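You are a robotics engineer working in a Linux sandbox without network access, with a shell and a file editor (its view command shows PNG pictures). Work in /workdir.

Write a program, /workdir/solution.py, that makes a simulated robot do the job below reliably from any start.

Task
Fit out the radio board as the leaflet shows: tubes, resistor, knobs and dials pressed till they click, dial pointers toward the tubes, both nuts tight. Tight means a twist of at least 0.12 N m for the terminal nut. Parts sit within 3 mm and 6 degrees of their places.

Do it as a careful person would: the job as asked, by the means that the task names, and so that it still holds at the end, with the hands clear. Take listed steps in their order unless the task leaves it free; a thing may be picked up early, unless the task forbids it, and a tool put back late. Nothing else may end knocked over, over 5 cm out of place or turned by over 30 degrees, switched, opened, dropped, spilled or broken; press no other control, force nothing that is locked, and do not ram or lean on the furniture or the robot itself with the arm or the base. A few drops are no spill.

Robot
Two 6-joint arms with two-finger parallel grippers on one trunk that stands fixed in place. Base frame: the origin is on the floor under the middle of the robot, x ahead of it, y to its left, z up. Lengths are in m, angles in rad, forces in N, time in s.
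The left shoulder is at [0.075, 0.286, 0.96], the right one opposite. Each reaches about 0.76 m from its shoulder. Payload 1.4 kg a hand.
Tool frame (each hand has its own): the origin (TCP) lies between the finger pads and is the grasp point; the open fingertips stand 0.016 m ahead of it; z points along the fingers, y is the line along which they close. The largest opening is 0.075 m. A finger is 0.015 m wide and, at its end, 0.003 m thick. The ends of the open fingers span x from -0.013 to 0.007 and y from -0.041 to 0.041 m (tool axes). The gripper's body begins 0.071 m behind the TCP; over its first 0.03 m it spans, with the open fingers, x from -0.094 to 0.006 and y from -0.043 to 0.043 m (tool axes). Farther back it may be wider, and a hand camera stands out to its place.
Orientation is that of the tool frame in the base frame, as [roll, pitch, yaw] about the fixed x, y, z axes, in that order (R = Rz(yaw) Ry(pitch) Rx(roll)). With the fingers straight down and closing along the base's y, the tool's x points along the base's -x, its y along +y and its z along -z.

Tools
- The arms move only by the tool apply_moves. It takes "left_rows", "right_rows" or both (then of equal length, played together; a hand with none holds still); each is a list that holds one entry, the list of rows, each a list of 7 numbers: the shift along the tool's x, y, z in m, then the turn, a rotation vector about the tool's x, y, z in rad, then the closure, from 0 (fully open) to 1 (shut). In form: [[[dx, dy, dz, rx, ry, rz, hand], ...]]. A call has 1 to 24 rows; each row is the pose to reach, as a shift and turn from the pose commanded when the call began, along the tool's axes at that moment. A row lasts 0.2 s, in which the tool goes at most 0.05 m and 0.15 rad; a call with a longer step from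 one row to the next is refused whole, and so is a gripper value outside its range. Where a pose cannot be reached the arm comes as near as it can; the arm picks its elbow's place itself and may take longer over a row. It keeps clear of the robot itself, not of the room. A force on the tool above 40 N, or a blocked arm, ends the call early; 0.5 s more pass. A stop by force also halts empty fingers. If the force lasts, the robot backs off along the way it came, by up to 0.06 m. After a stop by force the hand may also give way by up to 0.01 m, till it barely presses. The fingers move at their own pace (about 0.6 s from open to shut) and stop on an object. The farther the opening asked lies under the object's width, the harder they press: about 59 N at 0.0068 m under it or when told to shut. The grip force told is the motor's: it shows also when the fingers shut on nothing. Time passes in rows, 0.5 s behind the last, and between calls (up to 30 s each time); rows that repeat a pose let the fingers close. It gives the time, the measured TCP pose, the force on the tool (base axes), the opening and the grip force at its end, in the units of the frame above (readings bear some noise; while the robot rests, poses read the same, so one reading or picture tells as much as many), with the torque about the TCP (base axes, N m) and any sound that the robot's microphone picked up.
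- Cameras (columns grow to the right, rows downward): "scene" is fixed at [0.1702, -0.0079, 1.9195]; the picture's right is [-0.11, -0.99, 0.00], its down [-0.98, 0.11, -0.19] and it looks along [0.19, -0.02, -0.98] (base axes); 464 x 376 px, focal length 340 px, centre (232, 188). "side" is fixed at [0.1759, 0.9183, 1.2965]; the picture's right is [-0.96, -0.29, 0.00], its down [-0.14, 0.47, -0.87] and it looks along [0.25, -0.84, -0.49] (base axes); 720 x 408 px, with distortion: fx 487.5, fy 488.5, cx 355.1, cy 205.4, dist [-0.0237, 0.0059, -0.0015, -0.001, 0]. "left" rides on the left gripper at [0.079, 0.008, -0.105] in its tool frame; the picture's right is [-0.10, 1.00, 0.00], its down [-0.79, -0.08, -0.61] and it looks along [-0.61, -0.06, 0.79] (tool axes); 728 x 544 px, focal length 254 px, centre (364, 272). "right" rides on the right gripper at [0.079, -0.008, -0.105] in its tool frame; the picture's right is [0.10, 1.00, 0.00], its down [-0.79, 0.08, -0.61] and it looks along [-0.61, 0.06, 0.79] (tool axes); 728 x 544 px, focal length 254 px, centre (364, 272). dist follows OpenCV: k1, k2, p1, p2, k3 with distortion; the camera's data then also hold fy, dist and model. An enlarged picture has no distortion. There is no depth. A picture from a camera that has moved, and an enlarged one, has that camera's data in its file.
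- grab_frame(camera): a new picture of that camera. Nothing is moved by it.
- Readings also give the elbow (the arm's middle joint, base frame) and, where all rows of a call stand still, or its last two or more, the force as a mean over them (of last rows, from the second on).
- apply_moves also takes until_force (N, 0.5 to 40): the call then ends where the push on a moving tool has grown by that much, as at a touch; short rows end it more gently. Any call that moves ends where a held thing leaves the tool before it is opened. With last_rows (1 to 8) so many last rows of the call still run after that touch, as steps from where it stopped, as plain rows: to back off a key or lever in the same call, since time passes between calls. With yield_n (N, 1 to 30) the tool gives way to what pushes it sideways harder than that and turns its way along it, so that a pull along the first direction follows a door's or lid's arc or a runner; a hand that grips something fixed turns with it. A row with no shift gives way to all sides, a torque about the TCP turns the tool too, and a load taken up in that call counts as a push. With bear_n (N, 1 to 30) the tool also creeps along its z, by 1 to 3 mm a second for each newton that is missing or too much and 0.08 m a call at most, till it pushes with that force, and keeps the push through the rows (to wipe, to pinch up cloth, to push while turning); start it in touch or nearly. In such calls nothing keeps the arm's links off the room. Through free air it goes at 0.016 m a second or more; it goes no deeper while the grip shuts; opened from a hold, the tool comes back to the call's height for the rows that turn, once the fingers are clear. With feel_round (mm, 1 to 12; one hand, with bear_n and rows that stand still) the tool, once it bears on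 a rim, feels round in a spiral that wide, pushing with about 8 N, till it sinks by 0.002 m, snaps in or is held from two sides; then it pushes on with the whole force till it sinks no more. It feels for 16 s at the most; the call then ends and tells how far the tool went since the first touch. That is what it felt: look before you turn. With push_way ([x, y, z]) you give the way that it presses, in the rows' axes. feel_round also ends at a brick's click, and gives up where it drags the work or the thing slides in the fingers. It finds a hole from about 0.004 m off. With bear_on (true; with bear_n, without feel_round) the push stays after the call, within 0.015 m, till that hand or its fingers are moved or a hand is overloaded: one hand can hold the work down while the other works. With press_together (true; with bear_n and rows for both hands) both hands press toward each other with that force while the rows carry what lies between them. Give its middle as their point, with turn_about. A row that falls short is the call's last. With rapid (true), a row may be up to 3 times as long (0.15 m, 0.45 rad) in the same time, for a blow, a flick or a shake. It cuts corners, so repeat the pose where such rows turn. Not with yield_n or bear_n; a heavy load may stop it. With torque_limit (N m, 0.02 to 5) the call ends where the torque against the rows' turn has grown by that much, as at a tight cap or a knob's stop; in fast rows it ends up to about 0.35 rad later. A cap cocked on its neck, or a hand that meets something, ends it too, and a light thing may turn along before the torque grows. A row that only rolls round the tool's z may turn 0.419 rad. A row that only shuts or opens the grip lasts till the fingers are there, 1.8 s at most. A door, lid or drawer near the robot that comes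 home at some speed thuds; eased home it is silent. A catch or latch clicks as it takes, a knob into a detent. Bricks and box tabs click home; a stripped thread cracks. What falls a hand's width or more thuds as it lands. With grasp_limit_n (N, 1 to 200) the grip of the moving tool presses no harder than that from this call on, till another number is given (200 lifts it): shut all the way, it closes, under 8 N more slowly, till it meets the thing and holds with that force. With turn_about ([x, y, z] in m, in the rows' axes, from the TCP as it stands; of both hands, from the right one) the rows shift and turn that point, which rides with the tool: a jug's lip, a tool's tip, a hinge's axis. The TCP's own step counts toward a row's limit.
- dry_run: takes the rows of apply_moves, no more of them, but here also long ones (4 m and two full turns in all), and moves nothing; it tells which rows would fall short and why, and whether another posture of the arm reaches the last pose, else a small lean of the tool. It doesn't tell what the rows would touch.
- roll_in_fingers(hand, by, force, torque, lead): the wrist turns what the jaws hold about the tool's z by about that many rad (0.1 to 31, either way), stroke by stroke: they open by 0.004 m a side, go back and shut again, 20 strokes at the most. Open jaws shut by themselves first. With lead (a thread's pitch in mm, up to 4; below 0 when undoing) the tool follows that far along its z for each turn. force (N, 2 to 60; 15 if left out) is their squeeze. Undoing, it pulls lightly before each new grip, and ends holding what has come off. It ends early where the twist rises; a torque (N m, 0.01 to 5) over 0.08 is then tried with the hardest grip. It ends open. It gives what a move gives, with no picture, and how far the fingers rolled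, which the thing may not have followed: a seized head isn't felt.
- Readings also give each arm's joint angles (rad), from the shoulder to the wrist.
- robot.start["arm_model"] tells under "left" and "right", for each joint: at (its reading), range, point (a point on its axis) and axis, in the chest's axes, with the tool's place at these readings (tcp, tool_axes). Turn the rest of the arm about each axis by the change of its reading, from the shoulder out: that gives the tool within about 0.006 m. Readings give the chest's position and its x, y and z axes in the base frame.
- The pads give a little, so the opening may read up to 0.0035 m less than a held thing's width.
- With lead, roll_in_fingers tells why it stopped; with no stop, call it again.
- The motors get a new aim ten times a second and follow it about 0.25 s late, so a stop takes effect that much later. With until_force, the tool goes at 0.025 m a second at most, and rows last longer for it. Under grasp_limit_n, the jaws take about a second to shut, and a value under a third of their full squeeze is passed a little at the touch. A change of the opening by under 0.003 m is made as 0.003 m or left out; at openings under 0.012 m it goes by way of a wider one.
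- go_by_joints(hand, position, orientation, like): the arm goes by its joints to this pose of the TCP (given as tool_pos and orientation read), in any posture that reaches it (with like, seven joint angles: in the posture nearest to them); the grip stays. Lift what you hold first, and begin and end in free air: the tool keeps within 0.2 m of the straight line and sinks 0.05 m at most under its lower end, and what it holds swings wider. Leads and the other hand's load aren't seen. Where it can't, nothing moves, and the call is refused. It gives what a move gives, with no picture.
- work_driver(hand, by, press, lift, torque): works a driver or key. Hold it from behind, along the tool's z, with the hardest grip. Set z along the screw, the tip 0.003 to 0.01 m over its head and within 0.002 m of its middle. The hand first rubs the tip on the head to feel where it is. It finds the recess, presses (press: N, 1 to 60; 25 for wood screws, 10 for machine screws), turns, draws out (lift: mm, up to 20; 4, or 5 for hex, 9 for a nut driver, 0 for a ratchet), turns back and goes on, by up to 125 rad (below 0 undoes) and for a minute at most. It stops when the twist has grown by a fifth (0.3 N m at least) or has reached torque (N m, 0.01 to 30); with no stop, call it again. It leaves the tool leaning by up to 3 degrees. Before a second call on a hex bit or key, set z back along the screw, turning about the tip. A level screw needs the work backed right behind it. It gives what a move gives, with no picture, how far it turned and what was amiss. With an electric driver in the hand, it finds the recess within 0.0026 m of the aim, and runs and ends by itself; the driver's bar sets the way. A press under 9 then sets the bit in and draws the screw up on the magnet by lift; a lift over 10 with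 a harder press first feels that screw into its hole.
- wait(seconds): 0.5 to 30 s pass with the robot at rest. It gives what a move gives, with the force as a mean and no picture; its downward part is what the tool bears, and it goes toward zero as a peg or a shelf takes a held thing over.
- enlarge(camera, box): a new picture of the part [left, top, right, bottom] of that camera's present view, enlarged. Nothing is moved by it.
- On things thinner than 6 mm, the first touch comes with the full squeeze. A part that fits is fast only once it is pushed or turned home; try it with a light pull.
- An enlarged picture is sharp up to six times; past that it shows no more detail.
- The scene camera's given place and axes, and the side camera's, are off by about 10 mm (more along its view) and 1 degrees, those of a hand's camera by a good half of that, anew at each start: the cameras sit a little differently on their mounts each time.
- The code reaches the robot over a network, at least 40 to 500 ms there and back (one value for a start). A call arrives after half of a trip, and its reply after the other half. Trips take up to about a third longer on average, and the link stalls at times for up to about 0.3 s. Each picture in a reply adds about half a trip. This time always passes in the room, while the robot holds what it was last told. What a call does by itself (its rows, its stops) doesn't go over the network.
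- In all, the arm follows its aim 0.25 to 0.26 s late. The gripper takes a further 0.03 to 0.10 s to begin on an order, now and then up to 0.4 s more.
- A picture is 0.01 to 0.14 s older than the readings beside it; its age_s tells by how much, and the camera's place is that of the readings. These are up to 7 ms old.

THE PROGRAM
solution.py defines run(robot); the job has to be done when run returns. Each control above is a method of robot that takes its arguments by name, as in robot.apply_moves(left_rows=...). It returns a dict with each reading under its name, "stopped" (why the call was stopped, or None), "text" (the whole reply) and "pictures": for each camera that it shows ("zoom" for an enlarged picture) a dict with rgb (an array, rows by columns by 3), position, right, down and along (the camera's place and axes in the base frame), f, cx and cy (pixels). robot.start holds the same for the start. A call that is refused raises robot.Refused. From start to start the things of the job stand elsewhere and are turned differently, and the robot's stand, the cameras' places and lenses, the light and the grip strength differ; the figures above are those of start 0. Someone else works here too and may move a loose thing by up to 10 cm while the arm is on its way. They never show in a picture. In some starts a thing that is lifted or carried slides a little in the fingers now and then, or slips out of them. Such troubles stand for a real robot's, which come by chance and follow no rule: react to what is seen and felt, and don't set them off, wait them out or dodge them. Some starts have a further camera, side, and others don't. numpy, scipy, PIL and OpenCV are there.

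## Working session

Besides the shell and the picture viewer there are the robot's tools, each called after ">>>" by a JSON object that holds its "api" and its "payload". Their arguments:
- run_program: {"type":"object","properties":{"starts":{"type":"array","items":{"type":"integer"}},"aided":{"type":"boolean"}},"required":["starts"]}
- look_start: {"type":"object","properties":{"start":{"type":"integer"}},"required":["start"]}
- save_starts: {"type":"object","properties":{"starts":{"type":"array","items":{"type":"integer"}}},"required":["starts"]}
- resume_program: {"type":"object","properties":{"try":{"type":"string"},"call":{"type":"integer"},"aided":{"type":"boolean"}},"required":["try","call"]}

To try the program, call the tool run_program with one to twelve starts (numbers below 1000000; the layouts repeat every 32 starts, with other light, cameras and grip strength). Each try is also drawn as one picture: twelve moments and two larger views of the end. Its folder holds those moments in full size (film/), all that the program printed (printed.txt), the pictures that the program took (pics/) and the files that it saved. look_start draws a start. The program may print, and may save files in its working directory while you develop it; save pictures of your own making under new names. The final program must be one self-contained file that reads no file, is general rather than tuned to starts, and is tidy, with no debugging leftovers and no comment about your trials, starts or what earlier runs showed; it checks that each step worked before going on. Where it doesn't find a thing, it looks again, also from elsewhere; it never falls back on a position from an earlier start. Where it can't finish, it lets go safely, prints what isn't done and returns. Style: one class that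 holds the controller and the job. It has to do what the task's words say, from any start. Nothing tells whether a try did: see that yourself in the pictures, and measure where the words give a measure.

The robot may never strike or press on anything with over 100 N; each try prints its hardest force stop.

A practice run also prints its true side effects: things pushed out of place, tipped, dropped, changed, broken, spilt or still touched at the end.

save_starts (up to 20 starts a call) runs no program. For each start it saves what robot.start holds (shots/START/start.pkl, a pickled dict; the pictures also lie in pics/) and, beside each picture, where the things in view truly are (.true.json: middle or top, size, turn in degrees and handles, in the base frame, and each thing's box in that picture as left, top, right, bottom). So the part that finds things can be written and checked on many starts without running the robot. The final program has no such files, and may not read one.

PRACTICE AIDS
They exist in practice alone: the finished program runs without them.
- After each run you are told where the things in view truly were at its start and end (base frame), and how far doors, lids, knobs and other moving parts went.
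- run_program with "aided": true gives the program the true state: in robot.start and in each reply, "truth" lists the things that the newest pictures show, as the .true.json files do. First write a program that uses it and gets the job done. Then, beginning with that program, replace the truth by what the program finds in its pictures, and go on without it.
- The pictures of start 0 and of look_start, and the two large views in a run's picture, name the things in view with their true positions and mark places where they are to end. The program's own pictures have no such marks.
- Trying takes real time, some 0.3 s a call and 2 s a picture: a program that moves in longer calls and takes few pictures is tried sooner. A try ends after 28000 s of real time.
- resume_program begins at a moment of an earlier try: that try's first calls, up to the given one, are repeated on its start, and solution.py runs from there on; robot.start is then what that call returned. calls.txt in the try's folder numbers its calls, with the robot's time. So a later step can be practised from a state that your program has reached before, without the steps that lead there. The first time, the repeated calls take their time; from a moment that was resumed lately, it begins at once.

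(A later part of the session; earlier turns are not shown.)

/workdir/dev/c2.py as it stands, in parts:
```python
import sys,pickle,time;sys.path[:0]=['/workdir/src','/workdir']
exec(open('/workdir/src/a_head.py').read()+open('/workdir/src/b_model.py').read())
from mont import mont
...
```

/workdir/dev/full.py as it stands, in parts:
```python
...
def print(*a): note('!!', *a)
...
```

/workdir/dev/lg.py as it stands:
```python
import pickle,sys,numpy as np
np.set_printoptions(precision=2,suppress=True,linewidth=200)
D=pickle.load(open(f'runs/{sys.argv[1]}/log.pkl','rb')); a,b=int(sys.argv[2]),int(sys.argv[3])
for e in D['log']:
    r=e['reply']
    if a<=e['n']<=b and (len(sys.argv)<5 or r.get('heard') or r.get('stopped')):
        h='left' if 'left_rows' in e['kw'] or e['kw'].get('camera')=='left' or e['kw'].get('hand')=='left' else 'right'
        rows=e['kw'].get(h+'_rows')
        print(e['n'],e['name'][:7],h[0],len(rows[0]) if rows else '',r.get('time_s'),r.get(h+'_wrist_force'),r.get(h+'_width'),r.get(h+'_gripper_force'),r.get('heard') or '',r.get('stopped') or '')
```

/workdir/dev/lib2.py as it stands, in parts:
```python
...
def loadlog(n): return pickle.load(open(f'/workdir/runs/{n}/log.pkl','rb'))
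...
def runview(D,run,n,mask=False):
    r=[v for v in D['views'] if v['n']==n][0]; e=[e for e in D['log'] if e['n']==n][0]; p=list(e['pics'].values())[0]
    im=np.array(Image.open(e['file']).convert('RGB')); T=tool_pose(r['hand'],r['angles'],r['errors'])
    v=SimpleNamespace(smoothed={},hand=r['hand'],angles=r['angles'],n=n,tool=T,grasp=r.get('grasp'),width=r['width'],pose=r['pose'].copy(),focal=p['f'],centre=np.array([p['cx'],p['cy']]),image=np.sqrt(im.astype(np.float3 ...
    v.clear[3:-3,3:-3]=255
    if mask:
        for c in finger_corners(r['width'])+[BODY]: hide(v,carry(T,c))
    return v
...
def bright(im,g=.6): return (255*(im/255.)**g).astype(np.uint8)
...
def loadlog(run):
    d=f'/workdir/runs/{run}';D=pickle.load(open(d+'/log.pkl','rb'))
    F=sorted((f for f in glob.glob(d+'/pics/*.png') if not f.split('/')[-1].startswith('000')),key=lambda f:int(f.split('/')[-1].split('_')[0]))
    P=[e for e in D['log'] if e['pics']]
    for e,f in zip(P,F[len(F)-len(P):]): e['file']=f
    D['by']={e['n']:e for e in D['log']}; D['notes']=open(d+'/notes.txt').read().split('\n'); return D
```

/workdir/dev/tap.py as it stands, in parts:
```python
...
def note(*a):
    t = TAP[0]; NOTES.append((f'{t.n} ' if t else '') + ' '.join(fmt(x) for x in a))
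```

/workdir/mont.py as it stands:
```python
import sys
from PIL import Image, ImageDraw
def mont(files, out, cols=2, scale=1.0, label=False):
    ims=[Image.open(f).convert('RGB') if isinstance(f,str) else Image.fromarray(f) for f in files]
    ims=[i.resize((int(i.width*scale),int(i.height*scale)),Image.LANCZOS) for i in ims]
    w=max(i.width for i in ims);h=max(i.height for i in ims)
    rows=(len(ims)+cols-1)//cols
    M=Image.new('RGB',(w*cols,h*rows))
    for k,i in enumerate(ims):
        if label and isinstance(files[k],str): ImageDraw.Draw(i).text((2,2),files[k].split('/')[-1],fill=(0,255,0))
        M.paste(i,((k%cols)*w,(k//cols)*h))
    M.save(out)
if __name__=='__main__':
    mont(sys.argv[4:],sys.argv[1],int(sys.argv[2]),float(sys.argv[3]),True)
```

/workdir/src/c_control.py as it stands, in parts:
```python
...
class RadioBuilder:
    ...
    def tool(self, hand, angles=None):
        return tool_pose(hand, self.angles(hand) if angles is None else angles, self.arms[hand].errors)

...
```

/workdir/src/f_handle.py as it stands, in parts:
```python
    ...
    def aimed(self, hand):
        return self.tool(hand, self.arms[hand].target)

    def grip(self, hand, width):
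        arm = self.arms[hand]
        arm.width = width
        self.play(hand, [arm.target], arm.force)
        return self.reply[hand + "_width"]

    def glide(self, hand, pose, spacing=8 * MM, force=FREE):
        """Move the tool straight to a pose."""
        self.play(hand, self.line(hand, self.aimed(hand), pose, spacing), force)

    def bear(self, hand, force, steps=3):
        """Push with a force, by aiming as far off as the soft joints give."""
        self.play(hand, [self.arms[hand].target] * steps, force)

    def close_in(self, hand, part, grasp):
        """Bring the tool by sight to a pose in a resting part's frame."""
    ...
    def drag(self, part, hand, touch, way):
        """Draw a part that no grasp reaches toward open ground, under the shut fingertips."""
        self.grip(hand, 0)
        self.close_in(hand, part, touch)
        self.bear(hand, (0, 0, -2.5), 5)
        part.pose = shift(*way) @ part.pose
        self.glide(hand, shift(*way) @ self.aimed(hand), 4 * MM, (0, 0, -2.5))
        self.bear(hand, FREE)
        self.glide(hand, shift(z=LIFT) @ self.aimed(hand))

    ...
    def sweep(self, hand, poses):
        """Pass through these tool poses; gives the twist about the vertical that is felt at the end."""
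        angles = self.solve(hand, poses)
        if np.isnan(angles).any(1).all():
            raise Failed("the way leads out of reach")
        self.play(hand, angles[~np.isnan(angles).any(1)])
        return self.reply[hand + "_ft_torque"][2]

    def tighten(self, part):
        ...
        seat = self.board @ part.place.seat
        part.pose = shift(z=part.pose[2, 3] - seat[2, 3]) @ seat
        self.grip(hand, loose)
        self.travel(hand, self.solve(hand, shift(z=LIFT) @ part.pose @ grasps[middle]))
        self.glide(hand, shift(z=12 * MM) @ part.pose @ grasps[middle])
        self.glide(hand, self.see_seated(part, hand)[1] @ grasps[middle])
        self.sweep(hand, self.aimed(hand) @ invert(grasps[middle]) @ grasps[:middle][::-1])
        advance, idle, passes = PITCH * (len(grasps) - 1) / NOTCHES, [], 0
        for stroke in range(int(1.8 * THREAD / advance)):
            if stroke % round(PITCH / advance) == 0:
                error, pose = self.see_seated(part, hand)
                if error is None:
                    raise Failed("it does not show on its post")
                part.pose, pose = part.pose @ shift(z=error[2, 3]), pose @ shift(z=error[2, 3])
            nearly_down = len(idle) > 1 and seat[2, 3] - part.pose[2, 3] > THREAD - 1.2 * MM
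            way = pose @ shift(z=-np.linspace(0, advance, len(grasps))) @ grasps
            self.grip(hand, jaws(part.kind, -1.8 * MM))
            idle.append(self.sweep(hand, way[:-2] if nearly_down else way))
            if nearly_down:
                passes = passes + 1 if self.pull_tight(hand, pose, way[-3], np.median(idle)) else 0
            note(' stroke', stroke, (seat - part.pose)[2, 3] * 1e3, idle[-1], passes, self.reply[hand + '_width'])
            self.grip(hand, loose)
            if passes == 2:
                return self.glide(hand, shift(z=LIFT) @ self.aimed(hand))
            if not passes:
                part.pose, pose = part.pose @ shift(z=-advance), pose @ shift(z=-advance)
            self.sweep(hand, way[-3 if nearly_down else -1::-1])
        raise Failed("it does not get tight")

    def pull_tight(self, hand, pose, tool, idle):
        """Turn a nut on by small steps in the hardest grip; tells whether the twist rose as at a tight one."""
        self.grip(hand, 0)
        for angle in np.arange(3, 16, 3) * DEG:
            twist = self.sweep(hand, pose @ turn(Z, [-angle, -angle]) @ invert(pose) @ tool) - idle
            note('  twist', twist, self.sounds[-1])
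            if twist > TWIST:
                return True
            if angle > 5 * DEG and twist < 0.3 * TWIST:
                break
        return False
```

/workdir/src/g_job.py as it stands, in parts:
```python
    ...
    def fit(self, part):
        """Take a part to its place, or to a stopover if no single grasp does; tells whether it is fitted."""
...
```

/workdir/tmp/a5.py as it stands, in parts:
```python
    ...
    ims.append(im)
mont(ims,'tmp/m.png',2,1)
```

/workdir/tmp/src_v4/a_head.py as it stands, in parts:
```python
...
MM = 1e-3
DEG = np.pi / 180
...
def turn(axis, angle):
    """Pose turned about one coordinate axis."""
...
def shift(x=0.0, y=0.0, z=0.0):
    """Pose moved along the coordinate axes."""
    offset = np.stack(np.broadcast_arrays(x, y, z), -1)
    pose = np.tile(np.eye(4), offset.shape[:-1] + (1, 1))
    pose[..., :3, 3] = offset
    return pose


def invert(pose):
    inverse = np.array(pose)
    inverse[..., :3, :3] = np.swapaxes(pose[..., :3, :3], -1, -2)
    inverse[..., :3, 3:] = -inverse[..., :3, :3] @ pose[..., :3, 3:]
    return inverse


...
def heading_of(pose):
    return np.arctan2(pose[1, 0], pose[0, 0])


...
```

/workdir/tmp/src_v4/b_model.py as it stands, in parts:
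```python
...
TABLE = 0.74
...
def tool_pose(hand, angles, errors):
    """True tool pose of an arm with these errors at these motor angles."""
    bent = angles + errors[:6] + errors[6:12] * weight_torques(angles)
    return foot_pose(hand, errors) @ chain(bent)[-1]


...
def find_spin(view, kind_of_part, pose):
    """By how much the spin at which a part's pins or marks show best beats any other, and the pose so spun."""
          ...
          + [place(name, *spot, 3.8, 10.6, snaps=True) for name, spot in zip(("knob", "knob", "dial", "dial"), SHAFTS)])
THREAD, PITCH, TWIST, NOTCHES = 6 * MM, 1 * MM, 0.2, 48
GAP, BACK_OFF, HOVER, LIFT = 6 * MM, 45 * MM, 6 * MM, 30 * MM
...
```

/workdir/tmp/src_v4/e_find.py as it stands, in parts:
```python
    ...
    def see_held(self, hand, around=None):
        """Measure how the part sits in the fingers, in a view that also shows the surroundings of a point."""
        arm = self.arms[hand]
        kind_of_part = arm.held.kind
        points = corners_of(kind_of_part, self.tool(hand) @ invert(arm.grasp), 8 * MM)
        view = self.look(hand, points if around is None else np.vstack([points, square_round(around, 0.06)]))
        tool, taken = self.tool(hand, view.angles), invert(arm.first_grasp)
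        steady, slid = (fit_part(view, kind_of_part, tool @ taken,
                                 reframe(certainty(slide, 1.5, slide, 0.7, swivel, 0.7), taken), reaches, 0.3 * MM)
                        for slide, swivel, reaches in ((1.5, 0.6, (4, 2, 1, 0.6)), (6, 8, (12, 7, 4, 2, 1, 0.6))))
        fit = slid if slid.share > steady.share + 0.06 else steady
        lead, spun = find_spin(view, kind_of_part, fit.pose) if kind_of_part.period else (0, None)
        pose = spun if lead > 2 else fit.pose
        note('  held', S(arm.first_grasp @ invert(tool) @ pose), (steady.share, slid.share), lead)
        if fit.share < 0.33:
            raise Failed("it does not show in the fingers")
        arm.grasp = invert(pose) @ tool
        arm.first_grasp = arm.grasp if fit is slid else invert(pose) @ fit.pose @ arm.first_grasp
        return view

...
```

View /workdir/runs/026_start9/film.png

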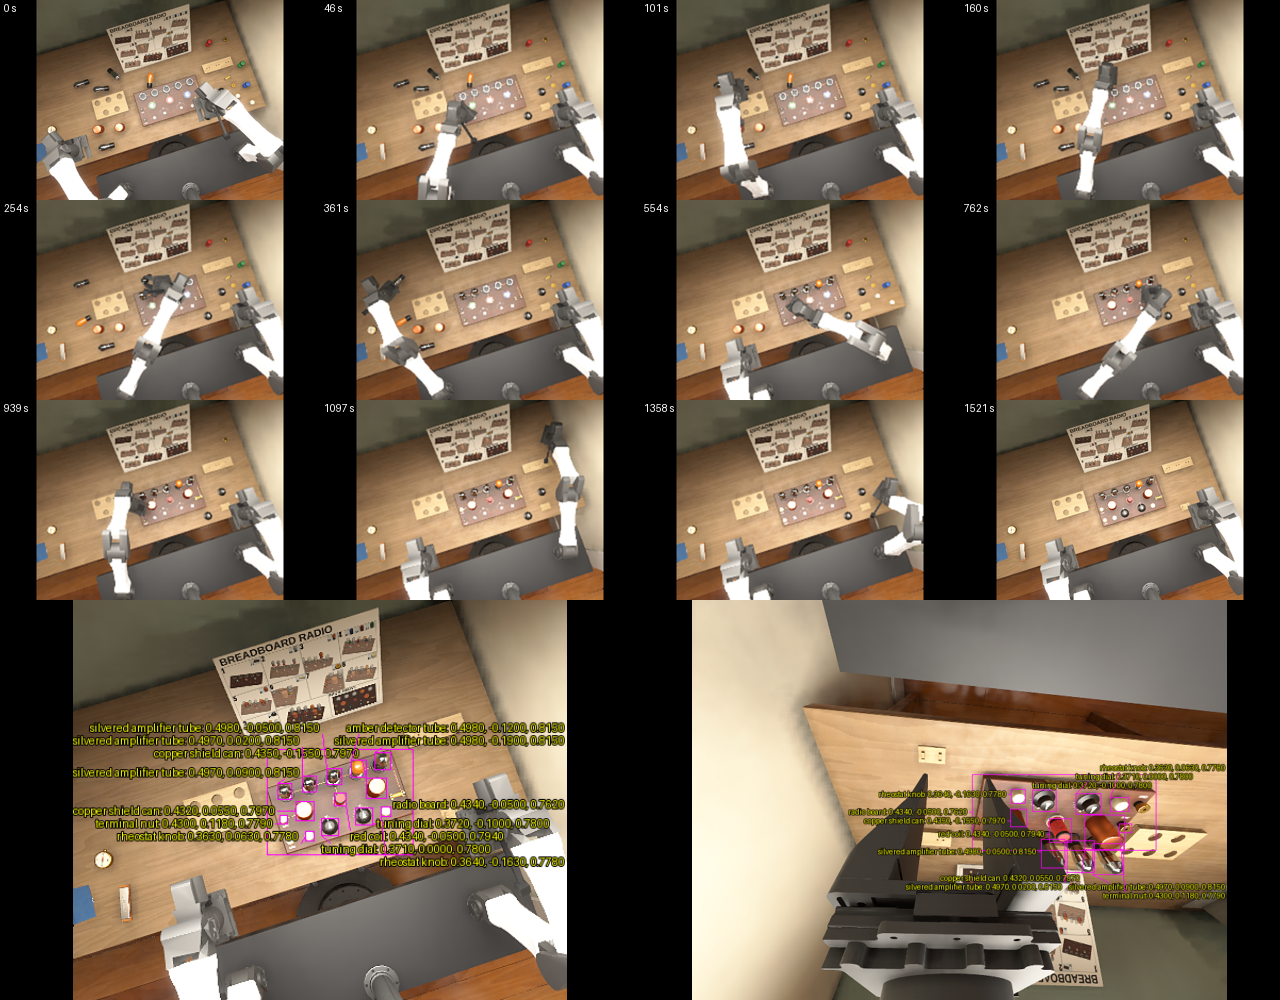

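```bash
cd /workdir && sed -n 94,142p runs/026_start9/notes.txt | cut -c1-170; echo ...; sed -n 195,233p runs/026_start9/notes.txt | cut -c1-170;  echo ...; sed -n 306,612p runs/026_start9/notes.txt | grep -v '  board\|  held\|  see' | cut -c1-150
```

```text
154 == 2 silvered tube t 280.80 cpu 33.87
156 examine left (0.88 0.45) inf [-0.5 -0.7 -0.0]
156 plan l:(910 0.88) r:(0 99.00) direct (inf left)
156 detour (1.69 left) 0.00
156 grasp left lean 33 to 32 cam -13 tilt 29
159   see [0.7 -0.4 -1.3 0.3 0.2 -0.0] 0.77
161   see [0.3 -0.0 2.6 0.0 0.2 -0.0] 0.80
163   see [-0.2 -0.1 0.1 0.2 0.1 -0.0] 0.79
165   see [0.3 0.0 0.1 -0.1 0.1 0.0] 0.78
166  near [-0.5 -1.5 1.5]
167 gripped 36.50
169   held [-0.1 0.7 0.1 -0.2 -0.3 -0.0] (0.80 0.81) 0
169 destination 0.65
170 !! silvered tube: stopped in row 4 (left hand): the held thing left the tool; the commanded pose is now the measured one
178 found silvered tube ([738.2 433.0 758.3])
180 examine left (0.00 0.33) inf [18.3 7.7 0.0]
183 examine left (0.81 0.41) inf [-0.8 -4.5 0.1]
183 plan l:(0 99.00) r:(0 99.00) direct (inf left)
183 detour (inf left) 0.00
183 drag 8.62 left lean 45 to 11 cam 0 tilt -45 [-95.2 -28.0 0.0]
187   see [-1.1 -0.3 5.8 0.2 0.2 -0.0] 0.82
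189   see [-0.3 -0.2 -0.1 0.1 0.2 -0.0] 0.80
191   see [-0.1 1.2 3.3 4.4 0.0 -0.0] 0.19
191 !! silvered tube: it is no longer where it was
194 examine left (0.22 0.15) inf [-6.1 -4.8 0.0]
201 found silvered tube ([715.1 422.2 758.2])
203 examine left (0.83 0.44) inf [-0.4 0.2 0.5]
203 plan l:(786 1.16) r:(0 99.00) direct (1.54 left)
203 grasp left lean 37 to -12 cam -21 tilt -29
207   see [-0.4 2.2 3.9 0.9 0.0 -0.0] 0.76
209   see [-0.3 1.0 -3.0 0.3 0.1 -0.0] 0.75
211   see [0.8 -1.5 -0.4 0.4 0.3 -0.0] 0.80
213   see [-0.2 -1.2 0.7 -0.3 0.2 0.0] 0.81
214  near [-1.5 1.1 0.9]
215 gripped 37.00
217   held [0.5 0.2 0.3 0.6 -0.3 0.0] (0.83 0.83) 0
217 destination 0.18
217 insert lean 62 to 3 cam 62 tilt -1
222   held [0.2 0.4 0.5 0.7 -0.2 0.0] (0.86 0.86) 0
222   board [-1.9 2.2 1.7 0.0 0.2 0.4] 0.60 135.23
222  align [1.4 -3.2 -3.3] [-0.6 -0.2 -0.0]
224   held [0.5 0.3 0.5 0.6 -0.3 0.0] (0.85 0.85) 0
224   board [-2.1 2.2 1.6 0.1 0.1 0.3] 0.61 151.58
224  align [-0.8 0.4 -1.1] [-0.1 -0.0 -0.0]
227   held [0.8 -0.0 0.4 0.5 -0.3 0.0] (0.74 0.74) 0
227   board [-1.1 0.2 1.3 -0.0 0.4 0.1] 0.67 182.72
227  probe [-0.1 0.2 3.0] (1.20 -0.30 0.90) (None None)
229  press (0 0 -13) None (0.20 -1.10 14.90) None
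230  press (0 0 -19) snap (2.90 -2.40 -0.20) stop
...
298 == 5 green coil t 520.80 cpu 52.70
301 examine right (0.84) 4.15 [-1.1 -0.7 2.2]
301 plan l:(0 99.00) r:(2082 0.05) direct (0.07 right)
301 grasp right lean 47 to -85 cam 47 tilt -0
304   see [0.6 2.8 -0.0 0.2 -0.1 0.8] 0.78
306   see [0.6 -1.4 0.3 0.1 0.0 -0.5] 0.73
308   see [0.5 -0.8 -0.1 0.4 0.3 -0.9] 0.81
310   see [-0.1 1.2 0.7 0.1 0.2 -0.6] 0.81
311  near [-1.2 1.0 -2.2]
312 gripped 28.40
314   held [-0.5 0.6 -0.2 0.6 0.4 -0.0] (0.82 0.82) 8.73
314 destination 0.02
314 insert lean 49 to 35 cam 49 tilt -0
319   held [-1.2 1.2 0.5 -0.6 -0.3 -0.0] (0.85 0.86) 5.88
319   board [-0.8 -0.6 -0.4 -0.1 -0.1 0.3] 0.60 123.13
319  align [5.9 0.9 -5.3] [0.4 0.2 0.6]
321   held [-1.3 1.3 0.6 -0.6 -0.3 -3.1] (0.84 0.86) 5.33
321   board [-1.2 -0.8 -0.4 -0.1 0.1 0.3] 0.65 156.10
321  align [0.8 0.4 0.3] [0.2 -0.5 2.8]
323   held [-1.3 1.1 0.6 -0.6 -0.2 0.0] (0.85 0.86) 6.85
323   board [-1.0 -0.8 -0.3 -0.1 0.1 0.3] 0.64 155.53
323  align [-0.2 -0.2 -1.1] [-0.1 0.0 0.8]
326   held [-1.2 1.1 0.6 -0.5 -0.4 -0.1] (0.84 0.85) 5.92
326   board [0.8 -0.4 -1.4 -0.2 -0.0 0.2] 0.61 146.52
326  probe [-1.2 0.7 9.3] (0.80 -0.50 7.00) (None None)
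329   held [-1.5 1.2 0.6 -0.6 -0.3 3.0] (0.85 0.86) 6.05
329   board [-0.9 -0.8 -0.6 -0.1 0.0 0.2] 0.64 154.41
329  align [-1.7 -0.0 0.4] [0.0 0.4 -2.3]
331   held [-1.2 1.2 0.5 -0.6 -0.3 -3.1] (0.85 0.86) 9.74
331   board [-1.2 -1.2 -0.4 -0.1 0.0 0.2] 0.65 157.17
331  align [0.6 0.5 -0.0] [0.2 -0.3 3.3]
333   held [-1.5 1.0 0.6 -0.7 -0.1 0.1] (0.86 0.87) 7.34
333   board [-1.2 -1.0 -0.3 -0.0 0.0 0.2] 0.64 154.20
333  align [0.7 -0.6 -1.9] [-0.1 -0.3 0.4]
336   held [-1.1 1.0 0.5 -0.5 -0.3 0.0] (0.77 0.79) 1.90
336   board [0.1 -1.3 -1.1 -0.2 -0.1 0.3] 0.59 131.75
336  probe [1.6 -1.6 1.6] (0.10 -0.20 2.10) (None None)
341   board [-1.1 -1.0 -0.0 0.0 0.0 0.3] 0.58 134.76
341 seated [-1.0 1.1 0.9 -0.1 0.0 0.5] 0.84
...
416 == 8 can t 690.30 cpu 65.44
419 examine left (0.87) inf [2.5 0.3 -0.6]
419 plan l:(1454 0.00) r:(1795 0.06) direct (0.13 left)
419 grasp left lean 34 to -69 cam 34 tilt 0
426  near [0.0 0.4 -1.0]
427 gripped 47.60
429 destination 0.12
429 insert lean 34 to -1 cam 34 tilt -0
432  align [-0.0 -1.8 -2.9] [-1.1 0.4 0.0]
435  align [-0.5 -2.5 -2.3] [-0.6 0.2 0.0]
437  align [0.1 -0.1 -1.1] [-0.1 -0.2 -0.0]
439  probe [-0.6 0.1 -1.0] (4.90 -3.20 -0.10) (None None)
443 seated [0.5 -0.4 -2.1 0.3 0.2 -0.0] 0.92
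443 == 9 can t 732.30 cpu 68.06
445 examine left (0.96) inf [1.5 0.2 -0.5]
445 plan l:(1731 0.00) r:(0 99.00) direct (0.18 left)
445 grasp left lean 45 to 38 cam 45 tilt 0
452  near [0.8 0.2 -0.8]
453 gripped 47.70
455 destination 0.13
455 insert lean 44 to -14 cam 44 tilt -0
459  align [-1.5 -3.5 -5.8] [-0.0 -1.2 -0.0]
461  align [-0.4 -0.9 -2.3] [0.3 -0.2 0.0]
464  align [-0.9 -0.8 -0.2] [0.1 0.2 -0.0]
466  align [1.2 -0.3 0.7] [0.3 0.2 -0.0]
468  align [0.8 0.4 1.6] [-0.3 0.2 0.0]
470  probe [-0.0 1.2 -0.9] (0.80 -0.50 0.60) (None None)
474 seated [1.1 1.1 -1.3 0.1 -0.5 0.0] 0.82
474 == 10 resistor t 777.30 cpu 70.49
477 examine right (0.82 0.82) inf [1.1 -2.6 0.0]
477 plan l:(0 99.00) r:(536 1.49) direct (2.01 right)
477 grasp right lean 6 to -52 cam 6 tilt 3
487  near [3.0 -0.7 -0.2]
488 gripped 8.80
490 destination 0.59
490 insert lean 6 to -104 cam 6 tilt -1
494  align [1.8 0.6 -2.1] [-0.3 0.2 0.0]
496  align [-0.0 0.2 -0.4] [0.3 -0.2 0.0]
498  probe [-0.1 -0.0 2.8] (0.50 0.10 0.20) (None None)
499  press (0 0 -13) snap (0.70 -0.60 12.80) None
502 == 11 nut t 816.70 cpu 72.35
504 examine right (0.85) inf [-0.5 -1.2 0.1]
504 plan l:(0 99.00) r:(2012 0.76) direct (1.19 right)
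504 grasp right lean 40 to -24 cam 40 tilt -0
513  near [-1.0 0.8 -0.8]
514 gripped 21.70
516 destination 0.30
516 insert lean 40 to -9 cam 40 tilt -0
521  align [5.5 3.2 -6.1] [0.4 -0.9 0.0]
523  align [-0.9 -0.2 0.1] [-0.1 0.1 0.0]
526  probe [-0.0 0.8 0.4] (1.10 2.60 4.90) (None None)
531 seated [0.2 0.1 0.8 0.1 0.5 -0.0] 0.84
531 strokes left 20 lean 34 to -61 cam 34 tilt 0
536 seated [-0.5 0.9 0.6 -0.1 0.2 0.0] 0.86
539 seated [-0.1 0.1 0.8 -0.1 0.1 0.0] 0.93
541  stroke 0 -0.78 0.07 0 0.02
545  stroke 1 -0.39 0.08 0 0.02
549  stroke 2 0.01 0.07 0 0.02
552 seated [-0.0 -0.0 0.2 -0.0 -0.1 -0.0] 0.90
554  stroke 3 0.24 0.04 0 0.02
558  stroke 4 0.64 0.07 0 0.02
562  stroke 5 1.03 0.09 0 0.02
565 seated [0.0 -0.1 -0.1 0.0 -0.2 0.0] 0.93
567  stroke 6 1.50 0.02 0 0.02
571  stroke 7 1.89 0.02 0 0.02
575  stroke 8 2.29 0.06 0 0.02
578 seated [0.1 -0.1 0.1 0.1 -0.1 0.0] 0.92
580  stroke 9 2.59 0.10 0 0.02
584  stroke 10 2.99 0.05 0 0.02
588  stroke 11 3.38 0.09 0 0.02
591 seated [0.1 -0.1 -0.0 0.1 -0.1 0.0] 0.92
593  stroke 12 3.82 0.02 0 0.02
597  stroke 13 4.22 0.09 0 0.02
601  stroke 14 4.61 0.07 0 0.02
604 seated [-0.1 -0.1 -0.0 -0.0 -0.0 -0.0] 0.90
608   twist 0.34 None
608  stroke 15 5.02 0.15 1 0.02
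614   twist 0.22 None
614  stroke 16 5.02 0.23 2 0.02
616 == 12 nut t 1078.60 cpu 76.44
619 examine right (0.83) inf [4.5 -0.3 0.2]
619 plan l:(0 99.00) r:(817 1.08) direct (1.19 right)
619 grasp right lean 42 to -28 cam 42 tilt 0
629  near [-1.1 2.8 -2.5]
630 gripped 21.40
632 destination 0.07
632 insert lean 42 to 28 cam 42 tilt -0
637  align [5.5 2.1 -5.6] [-0.1 -1.0 -0.0]
639  align [-0.6 1.0 1.5] [0.1 0.0 -0.0]
641  align [1.2 0.0 -1.1] [0.2 -0.0 0.0]
643  align [0.4 -0.1 -1.0] [0.1 0.1 -0.0]
646  probe [0.2 -0.7 0.4] (-2.80 -3.70 3.70) (None None)
651 seated [-0.3 0.2 0.4 -0.0 0.2 0.0] 0.83
651 strokes left 24 lean 11 to -8 cam 11 tilt 0
656 seated [-0.3 -0.8 1.1 -0.1 0.1 0.0] 0.92
659 seated [0.1 -0.2 -0.3 -0.0 -0.2 -0.0] 0.94
661  stroke 0 0.32 0.00 0 0.02
665  stroke 1 0.80 0.08 0 0.02
668 seated [0.3 -0.4 0.3 -0.2 -0.2 -0.0] 0.96
670  stroke 2 1.00 0.06 0 0.02
674  stroke 3 1.48 0.07 0 0.02
677 seated [0.2 -0.4 -0.0 -0.1 -0.0 -0.0] 0.94
679  stroke 4 1.96 0.09 0 0.02
683  stroke 5 2.44 0.10 0 0.02
686 seated [0.3 -0.4 -0.0 -0.1 -0.1 -0.0] 0.92
688  stroke 6 2.92 0.08 0 0.02
692  stroke 7 3.40 0.10 0 0.02
695 seated [0.2 -0.3 -0.0 -0.1 -0.2 -0.0] 0.89
697  stroke 8 3.92 0.09 0 0.02
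701  stroke 9 4.40 0.10 0 0.02
704 seated [0.2 -0.3 0.0 -0.2 -0.2 -0.0] 0.85
708   twist -0.01 None
709   twist 0.00 None
709  stroke 10 4.87 0.08 0 0.02
715   twist -0.03 None
716   twist -0.04 None
716  stroke 11 5.35 0.07 0 0.02
719 seated [0.2 -0.4 0.1 -0.2 -0.3 -0.0] 0.88
723   twist 0.38 None
723  stroke 12 5.69 0.23 1 0.02
729   twist 0.32 None
729  stroke 13 5.69 0.18 2 0.02
731 == 13 knob t 1343.00 cpu 81.00
734 examine right (0.81) inf [1.7 -0.6 0.1]
734 plan l:(0 99.00) r:(2085 0.90) direct (1.20 right)
734 grasp right lean 27 to -50 cam 27 tilt -0
744  near [1.0 1.0 -1.0]
745 gripped 23.80
747 destination 0.20
747 insert lean 27 to -7 cam 27 tilt -0
751  align [3.1 2.7 -3.7] [-0.2 -0.7 -0.0]
753  align [0.5 0.3 1.3] [0.1 -0.0 0.0]
756  probe [0.4 0.0 0.5] (1.10 0.10 1.00) (None None)
758  press (0 0 -13) snap (2.30 5.20 13.00) None
761 == 14 knob t 1386.20 cpu 83.04
763 examine right (0.98) inf [1.2 -2.2 0.1]
763 plan l:(0 99.00) r:(1590 1.01) direct (1.29 right)
763 grasp right lean 41 to -114 cam 41 tilt -0
770  near [-0.6 -0.2 -1.3]
771 gripped 23.70
773 destination 0.44
773 insert lean 42 to -33 cam 42 tilt -0
777  align [1.2 -0.5 -2.3] [-0.5 -0.1 -0.0]
779  align [1.3 1.2 -1.2] [0.1 -0.2 0.0]
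781  align [1.7 -0.8 -1.2] [0.1 0.0 -0.0]
783  align [-0.1 0.1 0.3] [-0.1 0.1 0.0]
786  probe [0.8 1.0 6.3] (0.30 -2.80 1.10) (None None)
788  press (0 0 -13) None (1.90 1.60 11.50) None
789  press (0 0 -19) snap (1.70 -0.90 17.20) None
792 == 15 dial t 1432.60 cpu 85.32
794 examine right (0.94) 21.81 [0.7 -1.3 -0.0]
794 plan l:(0 99.00) r:(503 0.35) direct (0.46 right)
794 grasp right lean 39 to 26 cam 39 tilt 0
803  near [-0.7 0.6 -0.9]
804 gripped 28.70
806 destination 0.12
806 insert lean 39 to -28 cam 39 tilt 1
810  align [3.5 1.6 -4.2] [0.7 0.1 0.4]
812  align [0.6 0.5 0.5] [-0.4 0.4 0.1]
815  probe [0.1 -0.7 1.4] (0.10 -1.70 2.10) (None None)
817  press (0 0 -13) snap (-0.30 -1.60 13.10) None
820 == 16 dial t 1473.80 cpu 87.83
822 examine right (0.92) 22.43 [2.0 -1.5 -0.0]
822 plan l:(1763 0.32) r:(2169 0.42) direct (0.56 right)
822 grasp right lean 16 to -67 cam 16 tilt -0
832  near [1.9 -2.2 -0.0]
833 gripped 28.80
835 destination 0.13
835 insert lean 16 to 95 cam 16 tilt -0
840  align [4.2 1.0 -2.7] [0.7 0.2 0.3]
842  align [0.6 0.4 -1.1] [0.0 0.1 0.4]
845  probe [-0.0 -0.4 3.7] (1.60 0.80 1.20) (None None)
847  press (0 0 -13) None (3.20 0.80 13.20) None
848  press (0 0 -19) snap (0.90 0.80 17.90) None
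```

```bash
cd /workdir && sed -n 538,575p runs/026_start4/notes.txt | cut -c1-170; grep -n 'twist\|probe\|press\|seated.*None' runs/026_start4/notes.txt | cut -c1-110; sed -n 256,327p runs/026_start4/notes.txt | grep -v '  board\|  see' | cut -c1-150; cat dev/lib2.py
```

```text
750 == 12 nut t 1170.00 cpu 98.97
753 examine right (0.86) inf [0.3 2.7 0.1]
753 plan l:(0 99.00) r:(0 99.00) direct (inf left)
753 detour (inf left) 0.88
753 drag 14.37 right lean 64 to 8 cam 0 tilt -64 [-44.4 -14.4 0.0]
756   see [0.6 1.7 2.1 0.0 -0.1 0.0] 0.82
758   see [-0.9 -0.6 0.8 -0.0 -0.0 -0.0] 0.85
760   see [0.8 -1.9 -0.1 0.0 0.0 -0.0] 0.23
760 !! nut: it is no longer where it was
763 examine right (0.87) inf [-11.7 -1.4 0.1]
763 plan l:(0 99.00) r:(0 99.00) direct (inf left)
763 detour (inf left) 0.96
763 drag 10.85 right lean 58 to 5 cam 0 tilt -58 [-93.2 33.3 0.0]
766   see [-2.0 0.1 -0.1 -0.0 0.0 0.0] 0.87
768   see [1.3 -0.0 0.1 -0.0 0.0 0.0] 0.83
770   see [-1.2 1.2 0.0 -0.0 -0.0 -0.0] 0.22
770 !! nut: it is no longer where it was
773 examine right (0.86) inf [-28.1 -4.7 0.0]
773 plan l:(0 99.00) r:(0 99.00) direct (inf left)
773 detour (inf left) 0.90
773 drag 8.25 right lean 48 to 1 cam 0 tilt -48 [-98.4 1.6 0.0]
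776   see [-2.1 1.8 0.2 0.0 -0.0 0.0] 0.87
778   see [-0.1 -1.0 -0.1 0.0 -0.0 0.0] 0.90
780   see [1.0 -1.7 -0.1 0.0 0.0 -0.0] 0.87
782   see [0.5 -0.3 0.1 0.0 -0.0 0.0] 0.84
782  near [0.9 -0.3 0.6]
789 examine right (0.87) inf [-9.8 -2.4 -0.0]
789 plan l:(0 99.00) r:(1404 0.51) direct (0.59 right)
789 grasp right lean 31 to 3 cam 31 tilt -0
792   see [-1.5 2.0 -0.1 -0.0 0.0 0.0] 0.53
794   see [0.5 -0.0 0.1 -0.0 0.0 0.0] 0.48
796   see [-0.1 -0.8 -0.2 0.0 0.0 -0.0] 0.47
798   see [0.7 0.3 0.2 -0.0 0.0 0.0] 0.46
799  near [2.8 0.7 -0.1]
800 gripped 21.50
802   held [0.9 -0.0 -0.1 0.0 -0.0 0.0] (0.88 0.88) 0
802 destination 0.10
802 insert lean 32 to 67 cam 32 tilt -0
61:117  probe [0.1 -0.4 3.9] (2.60 2.10 2.60) (None None)
62:119  press (0 0 -13) snap (1.50 0.80 -1.20) stop
103:176  probe [0.1 0.2 12.7] (-0.20 0.00 3.50) (None None)
109:182  probe [-0.4 0.4 9.5] (2.20 2.10 1.80) (None None)
118:190  probe [0.0 0.3 7.2] (-0.60 -0.50 1.30) (None None)
119:192  press (0 0 -13) None (-1.50 -2.10 0.10) stop
120:194  press (0 0 -19) snap (-0.90 -1.80 -0.80) stop
142:224  probe [-1.2 -2.1 2.1] (-6.40 6.80 3.10) (None None)
143:226  press (0 0 -13) snap (1.50 -1.80 12.80) None
165:254  probe [-1.2 1.1 1.8] (0.50 0.10 3.40) (None None)
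166:256  press (0 0 -13) None (2.30 -4.80 12.30) None
167:257  press (0 0 -19) snap (2.10 -1.10 -0.10) stop
204:308  probe [-0.3 0.5 7.6] (2.60 -1.60 1.50) (None None)
205:310  press (0 0 -13) None (-2.40 2.80 12.00) None
206:311  press (0 0 -19) snap (-0.10 -0.40 0.70) stop
253:370  probe [0.8 -2.6 1.5] (-0.60 -5.10 2.00) (None None)
316:453  probe [-0.4 0.5 8.6] (-0.50 -0.80 4.60) (None None)
325:461  probe [1.1 -2.0 4.7] (-1.40 -3.40 3.10) (None None)
354:496  probe [-1.7 -1.5 0.5] (-0.10 -1.60 2.20) (None None)
390:534  probe [0.2 0.6 -0.7] (-1.40 0.80 1.90) (None None)
417:562  probe [-0.8 0.0 0.4] (0.50 -0.40 0.40) (None None)
441:590  probe [1.2 -1.0 2.5] (-2.00 -1.40 0.40) (None None)
450:597  probe [-1.8 1.6 2.2] (0.00 -0.80 0.60) (None None)
459:604  probe [0.5 -0.8 3.1] (0.30 -0.70 1.60) (None None)
460:605  press (0 0 -13) snap (-0.70 -0.30 13.20) None
488:637  probe [-0.3 1.3 0.3] (4.10 7.50 2.80) (None None)
522:723   twist 0.14 None
523:724   twist 0.16 None
524:725   twist 0.04 None
526:731   twist 0.13 None
527:732   twist 0.16 None
528:733   twist 0.13 None
529:734   twist 0.14 None
530:735   twist 0.06 None
534:742   twist 0.21 None
536:748   twist 0.21 None
587:814  probe [-0.7 0.4 -0.3] (1.30 2.20 3.10) (None None)
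615:876   twist -0.10 None
616:877   twist -0.07 None
618:883   twist -0.07 None
619:884   twist -0.07 None
623:891   twist 0.07 None
624:892   twist 0.08 None
625:893   twist 0.22 None
627:899   twist 0.04 None
628:900   twist 0.15 None
629:901   twist 0.18 None
630:902   twist 0.17 None
631:903   twist 0.22 None
654:930  probe [0.0 -0.2 3.6] (2.50 2.10 2.80) (None None)
655:932  press (0 0 -13) None (-0.80 0.10 -0.20) stop
656:934  press (0 0 -19) snap (-1.10 0.20 0.60) stop
681:963  probe [0.1 -0.7 4.8] (1.50 0.90 1.60) (None None)
682:965  press (0 0 -13) snap (-3.60 -4.40 15.00) None
712:995  probe [0.1 -0.5 1.5] (6.40 6.70 -1.20) (None None)
713:997  press (0 0 -13) snap (2.40 -1.30 12.10) None
749:1043  probe [-1.2 1.2 1.7] (0.60 -0.30 0.50) (None None)
750:1045  press (0 0 -13) None (-2.10 -2.10 12.00) None
751:1046  press (0 0 -19) snap (-3.00 -0.90 19.70) None
375 == 6 red coil t 571.00 cpu 66.44
377 examine right (0.85 0.87) 0.21 [-1.9 -0.2 1.3]
379 examine right (0.86 0.88) 3.93 [0.4 -1.0 0.3]
379 plan l:(1072 1.61) r:(2036 0.14) direct (inf left)
379 detour (2.44 right) 0.56
379 grasp right lean 24 to 83 cam 4 tilt 23
388  near [-0.6 0.1 0.3]
389 gripped 28.50
391   held [1.2 2.5 0.1 0.4 -0.0 -0.0] (0.73 0.73) -3.12
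391 destination 1.37
393   held [1.2 2.5 0.2 0.5 0.0 -0.0] (0.72 0.72) -2.54
400 examine right (0.83 0.84) 6.19 [6.7 9.3 1.4]
400 plan l:(0 99.00) r:(1922 0.09) direct (inf left)
400 detour (3.70 right) 0.94
400 grasp right lean 16 to -88 cam -1 tilt -16
407  near [-0.8 -0.3 0.7]
408 gripped 28.10
410   held [0.3 0.6 0.8 0.1 -0.0 -0.0] (0.90 0.90) 1.65
410 destination 2.70
412   held [2.3 2.6 0.6 1.4 -1.2 -0.0] (0.87 0.89) 0.36
419 examine right (0.87 0.85) 1.49 [6.5 -10.9 1.5]
422 examine left (0.82 0.89) 11.24 [-0.0 9.9 -0.3]
422 plan l:(1695 0.24) r:(1958 0.15) direct (1.07 right)
422 grasp right lean 28 to 71 cam -28 tilt 4
432  near [-0.3 -0.1 -0.1]
433 gripped 28.50
435   held [-0.1 -0.1 -0.1 -0.0 0.2 -9.1] (0.84 0.84) 5.68
435 destination 0.29
435 insert lean 62 to 31 cam 62 tilt -0
440   held [0.1 -0.7 -0.2 -0.4 0.4 3.1] (0.82 0.82) 4.03
440  align [3.2 -4.3 -5.6] [1.0 0.3 -3.5]
442   held [0.1 -0.6 -0.2 -0.4 0.3 3.0] (0.85 0.85) 7.75
442  align [-0.2 0.6 2.5] [-0.2 0.0 -2.7]
444   held [-0.0 -0.4 -0.1 -0.2 0.3 -6.1] (0.83 0.83) 6.77
444  align [-1.1 0.9 0.9] [-0.3 -0.1 5.2]
446   held [-0.1 -0.5 -0.2 -0.3 0.3 0.1] (0.83 0.84) 7.23
446  align [0.3 0.5 -0.2] [0.1 -0.0 2.4]
448   held [-0.1 -0.4 -0.1 -0.3 0.4 3.1] (0.84 0.84) 3.55
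448  align [-0.3 1.0 0.7] [-0.0 -0.1 -1.7]
450   held [-0.1 -0.6 -0.2 -0.4 0.4 3.0] (0.84 0.84) 5.64
450  align [-0.1 0.8 -1.2] [0.2 0.1 -3.9]
453   held [-0.0 -0.5 -0.2 -0.3 0.3 -0.1] (0.83 0.85) 1.90
453  probe [-0.4 0.5 8.6] (-0.50 -0.80 4.60) (None None)
456   held [0.1 -0.7 -0.2 -0.3 0.5 -0.0] (0.83 0.84) 2.28
456  align [-0.4 0.7 0.5] [0.1 -0.1 -3.7]
458   held [-0.0 -0.4 -0.2 -0.3 0.4 -0.1] (0.83 0.83) 3.13
458  align [0.3 -0.8 -1.8] [-0.1 0.2 0.1]
461   held [-0.1 -0.2 -0.2 -0.1 0.4 39.0] (0.75 0.76) 2.24
461  probe [1.1 -2.0 4.7] (-1.40 -3.40 3.10) (None None)
466 seated [0.1 -1.3 0.5 0.4 0.1 -0.5] 0.69
import glob
exec(''.join(open(f).read() for f in sorted(glob.glob('/workdir/src/[a-y]_*.py')))); exec(open('/workdir/dev/tap.py').read())
def qof(r,h):
    q,m=r[h+'_joint angles'],-SIDE[h]; return np.array([m*q[0],q[1],q[3],q[4],m*(q[5]-np.pi/2),m*q[6]])
def told(r,h):
    T=shift(*r[h+'_tool_pos']); T[:3,:3]=Rotation.from_euler('xyz',r[h+'_orientation']).as_matrix(); return T
def commands(D):
    cmd={}
    for e in D['log']:
        r,kw=e['reply'],e['kw']
        if e['name']=='go_by_joints':
            T=shift(*kw['position']); T[:3,:3]=Rotation.from_euler('xyz',kw['orientation']).as_matrix(); cmd[kw['hand']]=T
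        if e['name']=='apply_moves':
            h='left' if 'left_rows' in kw else 'right'
            rows=cmd[h]@to_pose(np.array(kw[h+'_rows'][0])[:,:6]); cmd[h]=rows[-1]
            yield e,h,rows
def loadlog(n): return pickle.load(open(f'/workdir/runs/{n}/log.pkl','rb'))
import json,sys
from PIL import Image
sys.path.insert(0,'/workdir')
from mont import mont
def runview(D,run,n,mask=False):
    r=[v for v in D['views'] if v['n']==n][0]; e=[e for e in D['log'] if e['n']==n][0]; p=list(e['pics'].values())[0]
    im=np.array(Image.open(e['file']).convert('RGB')); T=tool_pose(r['hand'],r['angles'],r['errors'])
    v=SimpleNamespace(smoothed={},hand=r['hand'],angles=r['angles'],n=n,tool=T,grasp=r.get('grasp'),width=r['width'],pose=r['pose'].copy(),focal=p['f'],centre=np.array([p['cx'],p['cy']]),image=np.sqrt(im.astype(np.float32)/255+.01),clear=np.zeros(im.shape[:2],np.uint8),rgb=im,rec=r)
    v.clear[3:-3,3:-3]=255
    if mask:
        for c in finger_corners(r['width'])+[BODY]: hide(v,carry(T,c))
    return v
def draw(v,E,pose,im=None,col=(0,255,0),r=6):
    if im is None: im=v.rgb.copy()
    for u in project(v,carry(pose,E[:,:3])): cv2.circle(im,tuple((u*8).clip(-1e5,1e5).astype(int).tolist()),r,col,-1,cv2.LINE_AA,3)
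    return im
def bright(im,g=.6): return (255*(im/255.)**g).astype(np.uint8)
def nextgrasp(D,n): return [v for v in D['views'] if v['n']>n][0]['grasp']
def loadlog(run):
    d=f'/workdir/runs/{run}';D=pickle.load(open(d+'/log.pkl','rb'))
    F=sorted((f for f in glob.glob(d+'/pics/*.png') if not f.split('/')[-1].startswith('000')),key=lambda f:int(f.split('/')[-1].split('_')[0]))
    P=[e for e in D['log'] if e['pics']]
    for e,f in zip(P,F[len(F)-len(P):]): e['file']=f
    D['by']={e['n']:e for e in D['log']}; D['notes']=open(d+'/notes.txt').read().split('\n'); return D
```

```bash
cd /workdir && cat > tmp/b1.py <<'E'
exec(open('dev/lib2.py').read())
ims=[]
for run,ns in (('026_start4',(758,760,768,770,782)),('026_start9',(189,191,194))):
    D=loadlog(run)
    for n in ns:
        v=runview(D,run,n); im=bright(v.rgb); cv2.putText(im,str(n),(10,40),0,1.2,(255,255,0),2); ims.append(im)
        print(n,(v.tool[:3,3]-(0,0,TABLE))*1e3,(tool_pose(v.hand,v.rec['target'],v.rec['errors'])[:3,3]-v.tool[:3,3])*1e3)
mont(ims,'tmp/m.png',4,.5)
E
python tmp/b1.py; python dev/lg.py 026_start4 755 790
```

```text
758 [ 787.38 -280.12   35.7 ] [-0.17  0.55 -3.49]
760 [ 799.5  -278.27   30.1 ] [ 0.08 -0.06 -3.79]
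768 [ 774.87 -280.81   39.85] [-0.47  0.1  -4.92]
770 [ 786.57 -280.27   22.42] [1.84 0.59 4.69]
782 [ 761.32 -284.98   28.35] [-0.73  0.26 -4.05]
189 [726.74 456.29  60.58] [ 0.13  0.38 -0.92]
191 [732.89 456.91  35.48] [ 4.75  1.67 13.71]
194 [617.16 457.18 101.91] [ 5.79  4.   13.67]
755 apply_m r 4 1183.2 [-9.4, -0.5, 4.3] 0.0 36.6  
756 enlarge r  None None None None  
757 apply_m r 4 1184.8 [-7.9, -1.1, 2.3] 0.0 36.7  
758 enlarge r  None None None None  
759 apply_m r 3 1186.2 [-12.2, -0.1, 4.4] 0.0 36.4  
760 enlarge r  None None None None  
761 apply_m r 5 1188.0 [5.5, 0.3, -3.6] 0.0 36.6  
762 apply_m r 3 1189.2 [10.4, 0.8, -2.7] 0.0 37.0  
763 enlarge r  None None None None  
764 apply_m r 1 1191.7 [2.0, -0.2, -1.2] 0.0 36.3  
765 apply_m r 3 1193.1 [-8.2, -0.7, 3.8] 0.0 36.5  
766 enlarge r  None None None None  
767 apply_m r 4 1194.7 [-10.5, -0.2, 2.9] 0.0 36.8  
768 enlarge r  None None None None  
769 apply_m r 3 1196.0 [2.7, -0.7, -0.5] 0.0 36.5  
770 enlarge r  None None None None  
771 apply_m r 5 1197.8 [12.7, 0.8, -5.3] 0.0 37.0  
772 apply_m r 5 1199.5 [-13.4, 1.0, 0.6] 0.0 37.2  
773 enlarge r  None None None None  
774 apply_m r 1 1201.9 [0.9, 0.4, -0.7] 0.0 36.9  
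775 apply_m r 4 1203.3 [-10.1, -1.4, 0.9] 0.0 36.9  
776 enlarge r  None None None None  
777 apply_m r 4 1204.9 [-15.1, -1.2, 3.7] 0.0 36.5  
778 enlarge r  None None None None  
779 apply_m r 2 1206.1 [-1.9, 0.2, 1.1] 0.0 36.4  
780 enlarge r  None None None None  
781 apply_m r 1 1207.0 [-4.0, -0.5, 0.8] 0.0 36.5  
782 enlarge r  None None None None  
783 apply_m r 5 1208.8 [6.3, 0.8, 0.7] 0.0 36.7  
784 apply_m r 24 1214.2 [4.5, -0.8, 1.0] 0.0 36.5  
785 apply_m r 1 1215.0 [2.4, -0.7, 1.1] 0.0 36.0  
786 apply_m r 3 1216.2 [0.0, 0.6, -2.1] 0.0 36.6  
787 apply_m r 4 1217.6 [5.0, 1.0, -3.4] 0.0 36.5  
788 apply_m r 8 1219.8 [-0.2, -0.2, -1.3] 0.0 37.2  
789 enlarge r  None None None None  
790 apply_m r 1 1221.6 [1.2, -0.4, -0.6] 0.0352 0.1  
```

View /workdir/tmp/m.png

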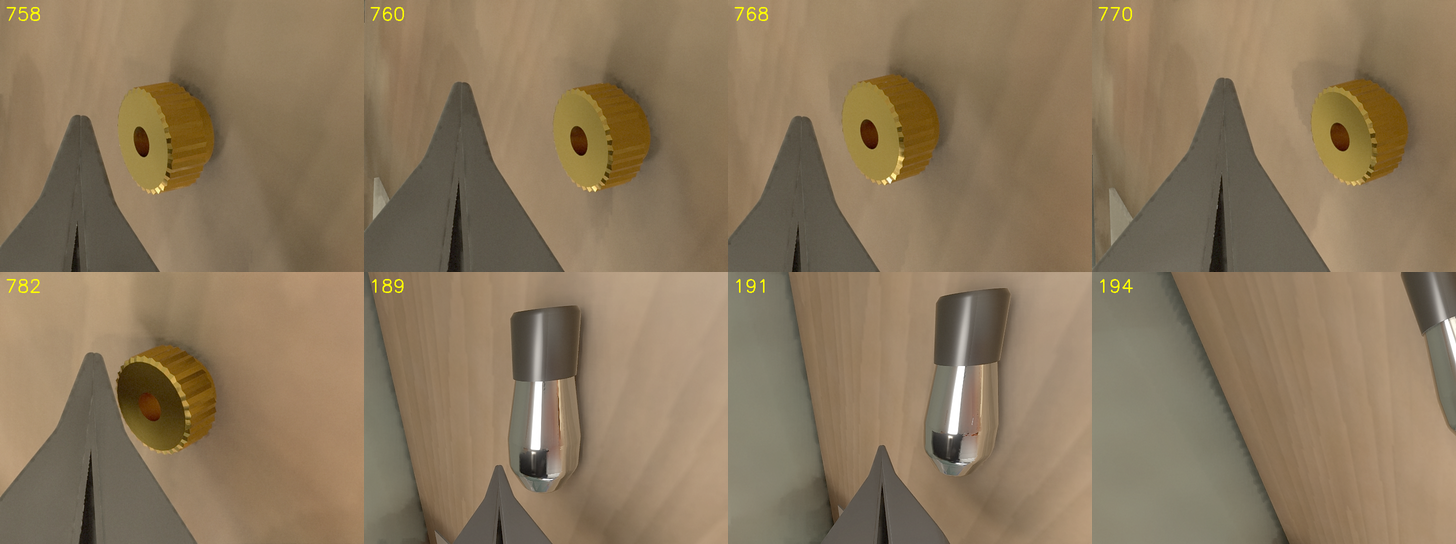

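```bash
cd /workdir && python - <<'E'
p='src/f_handle.py'; s=open(p).read()
s=s.replace('''        self.close_in(hand, part, touch)
        self.bear(hand, (0, 0, -2.5), 5)
''','''        self.close_in(hand, part, invert(part.pose) @ shift(z=2 * HOVER) @ part.pose @ touch)
        self.glide(hand, shift(z=-2 * HOVER) @ self.aimed(hand), 1.5 * MM, (0, 0, -2.5))
''')
old=s[s.index("    def pull_tight"):]
new='''    def pull_tight(self, hand, pose, tool, idle):
        """Turn a nut on by small steps in the hardest grip; gives the highest twist that it has borne."""
        self.grip(hand, 0)
        highest = 0.0
        for angle in np.arange(3, 16, 3) * DEG:
            twist = self.sweep(hand, pose @ turn(Z, [-angle, -angle]) @ invert(pose) @ tool) - idle
            note('  twist', twist, self.sounds[-1])
            highest = max(highest, twist)
            if highest > AMPLE_TWIST or (angle > 5 * DEG and highest < 0.4 * TWIST):
                break
        return highest
'''
s=s.replace(old,new)
s=s.replace('''                passes = passes + 1 if self.pull_tight(hand, pose, way[-3], np.median(idle)) else 0
''','''                twist = self.pull_tight(hand, pose, way[-3], np.median(idle))
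                passes = passes + 1 + (twist > AMPLE_TWIST) if twist > TWIST else 0
''')
s=s.replace("if passes == 2:","if passes >= 4:")
s=s.replace("range(int(1.8 * THREAD / advance))","range(int(1.8 * THREAD / advance) + 4)")
open(p,'w').write(s)
p='src/b_model.py'; s=open(p).read()
s=s.replace("THREAD, PITCH, TWIST, NOTCHES = 6 * MM, 1 * MM, 0.2, 48","THREAD, PITCH, NOTCHES = 6 * MM, 1 * MM, 48\nTWIST, AMPLE_TWIST = 0.12, 0.2")
open(p,'w').write(s)
p='src/e_find.py'; s=open(p).read()
old=s[s.index("        lead, spun = find_spin(view, kind_of_part, fit.pose) if"):s.index("        note('  held'")]
new='''        lead, spun = find_spin(view, kind_of_part, fit.pose) if kind_of_part.period else (0, fit.pose)
        spin = heading_of(invert(fit.pose) @ spun)
        pose = fit.pose @ turn(Z, 0.4 * spin * (lead > 2) if abs(spin) < 7 * DEG else spin * (lead > 3))
'''
s=s.replace(old,new)
open(p,'w').write(s)
E
./mk.sh full
```

```text
(no output)
```

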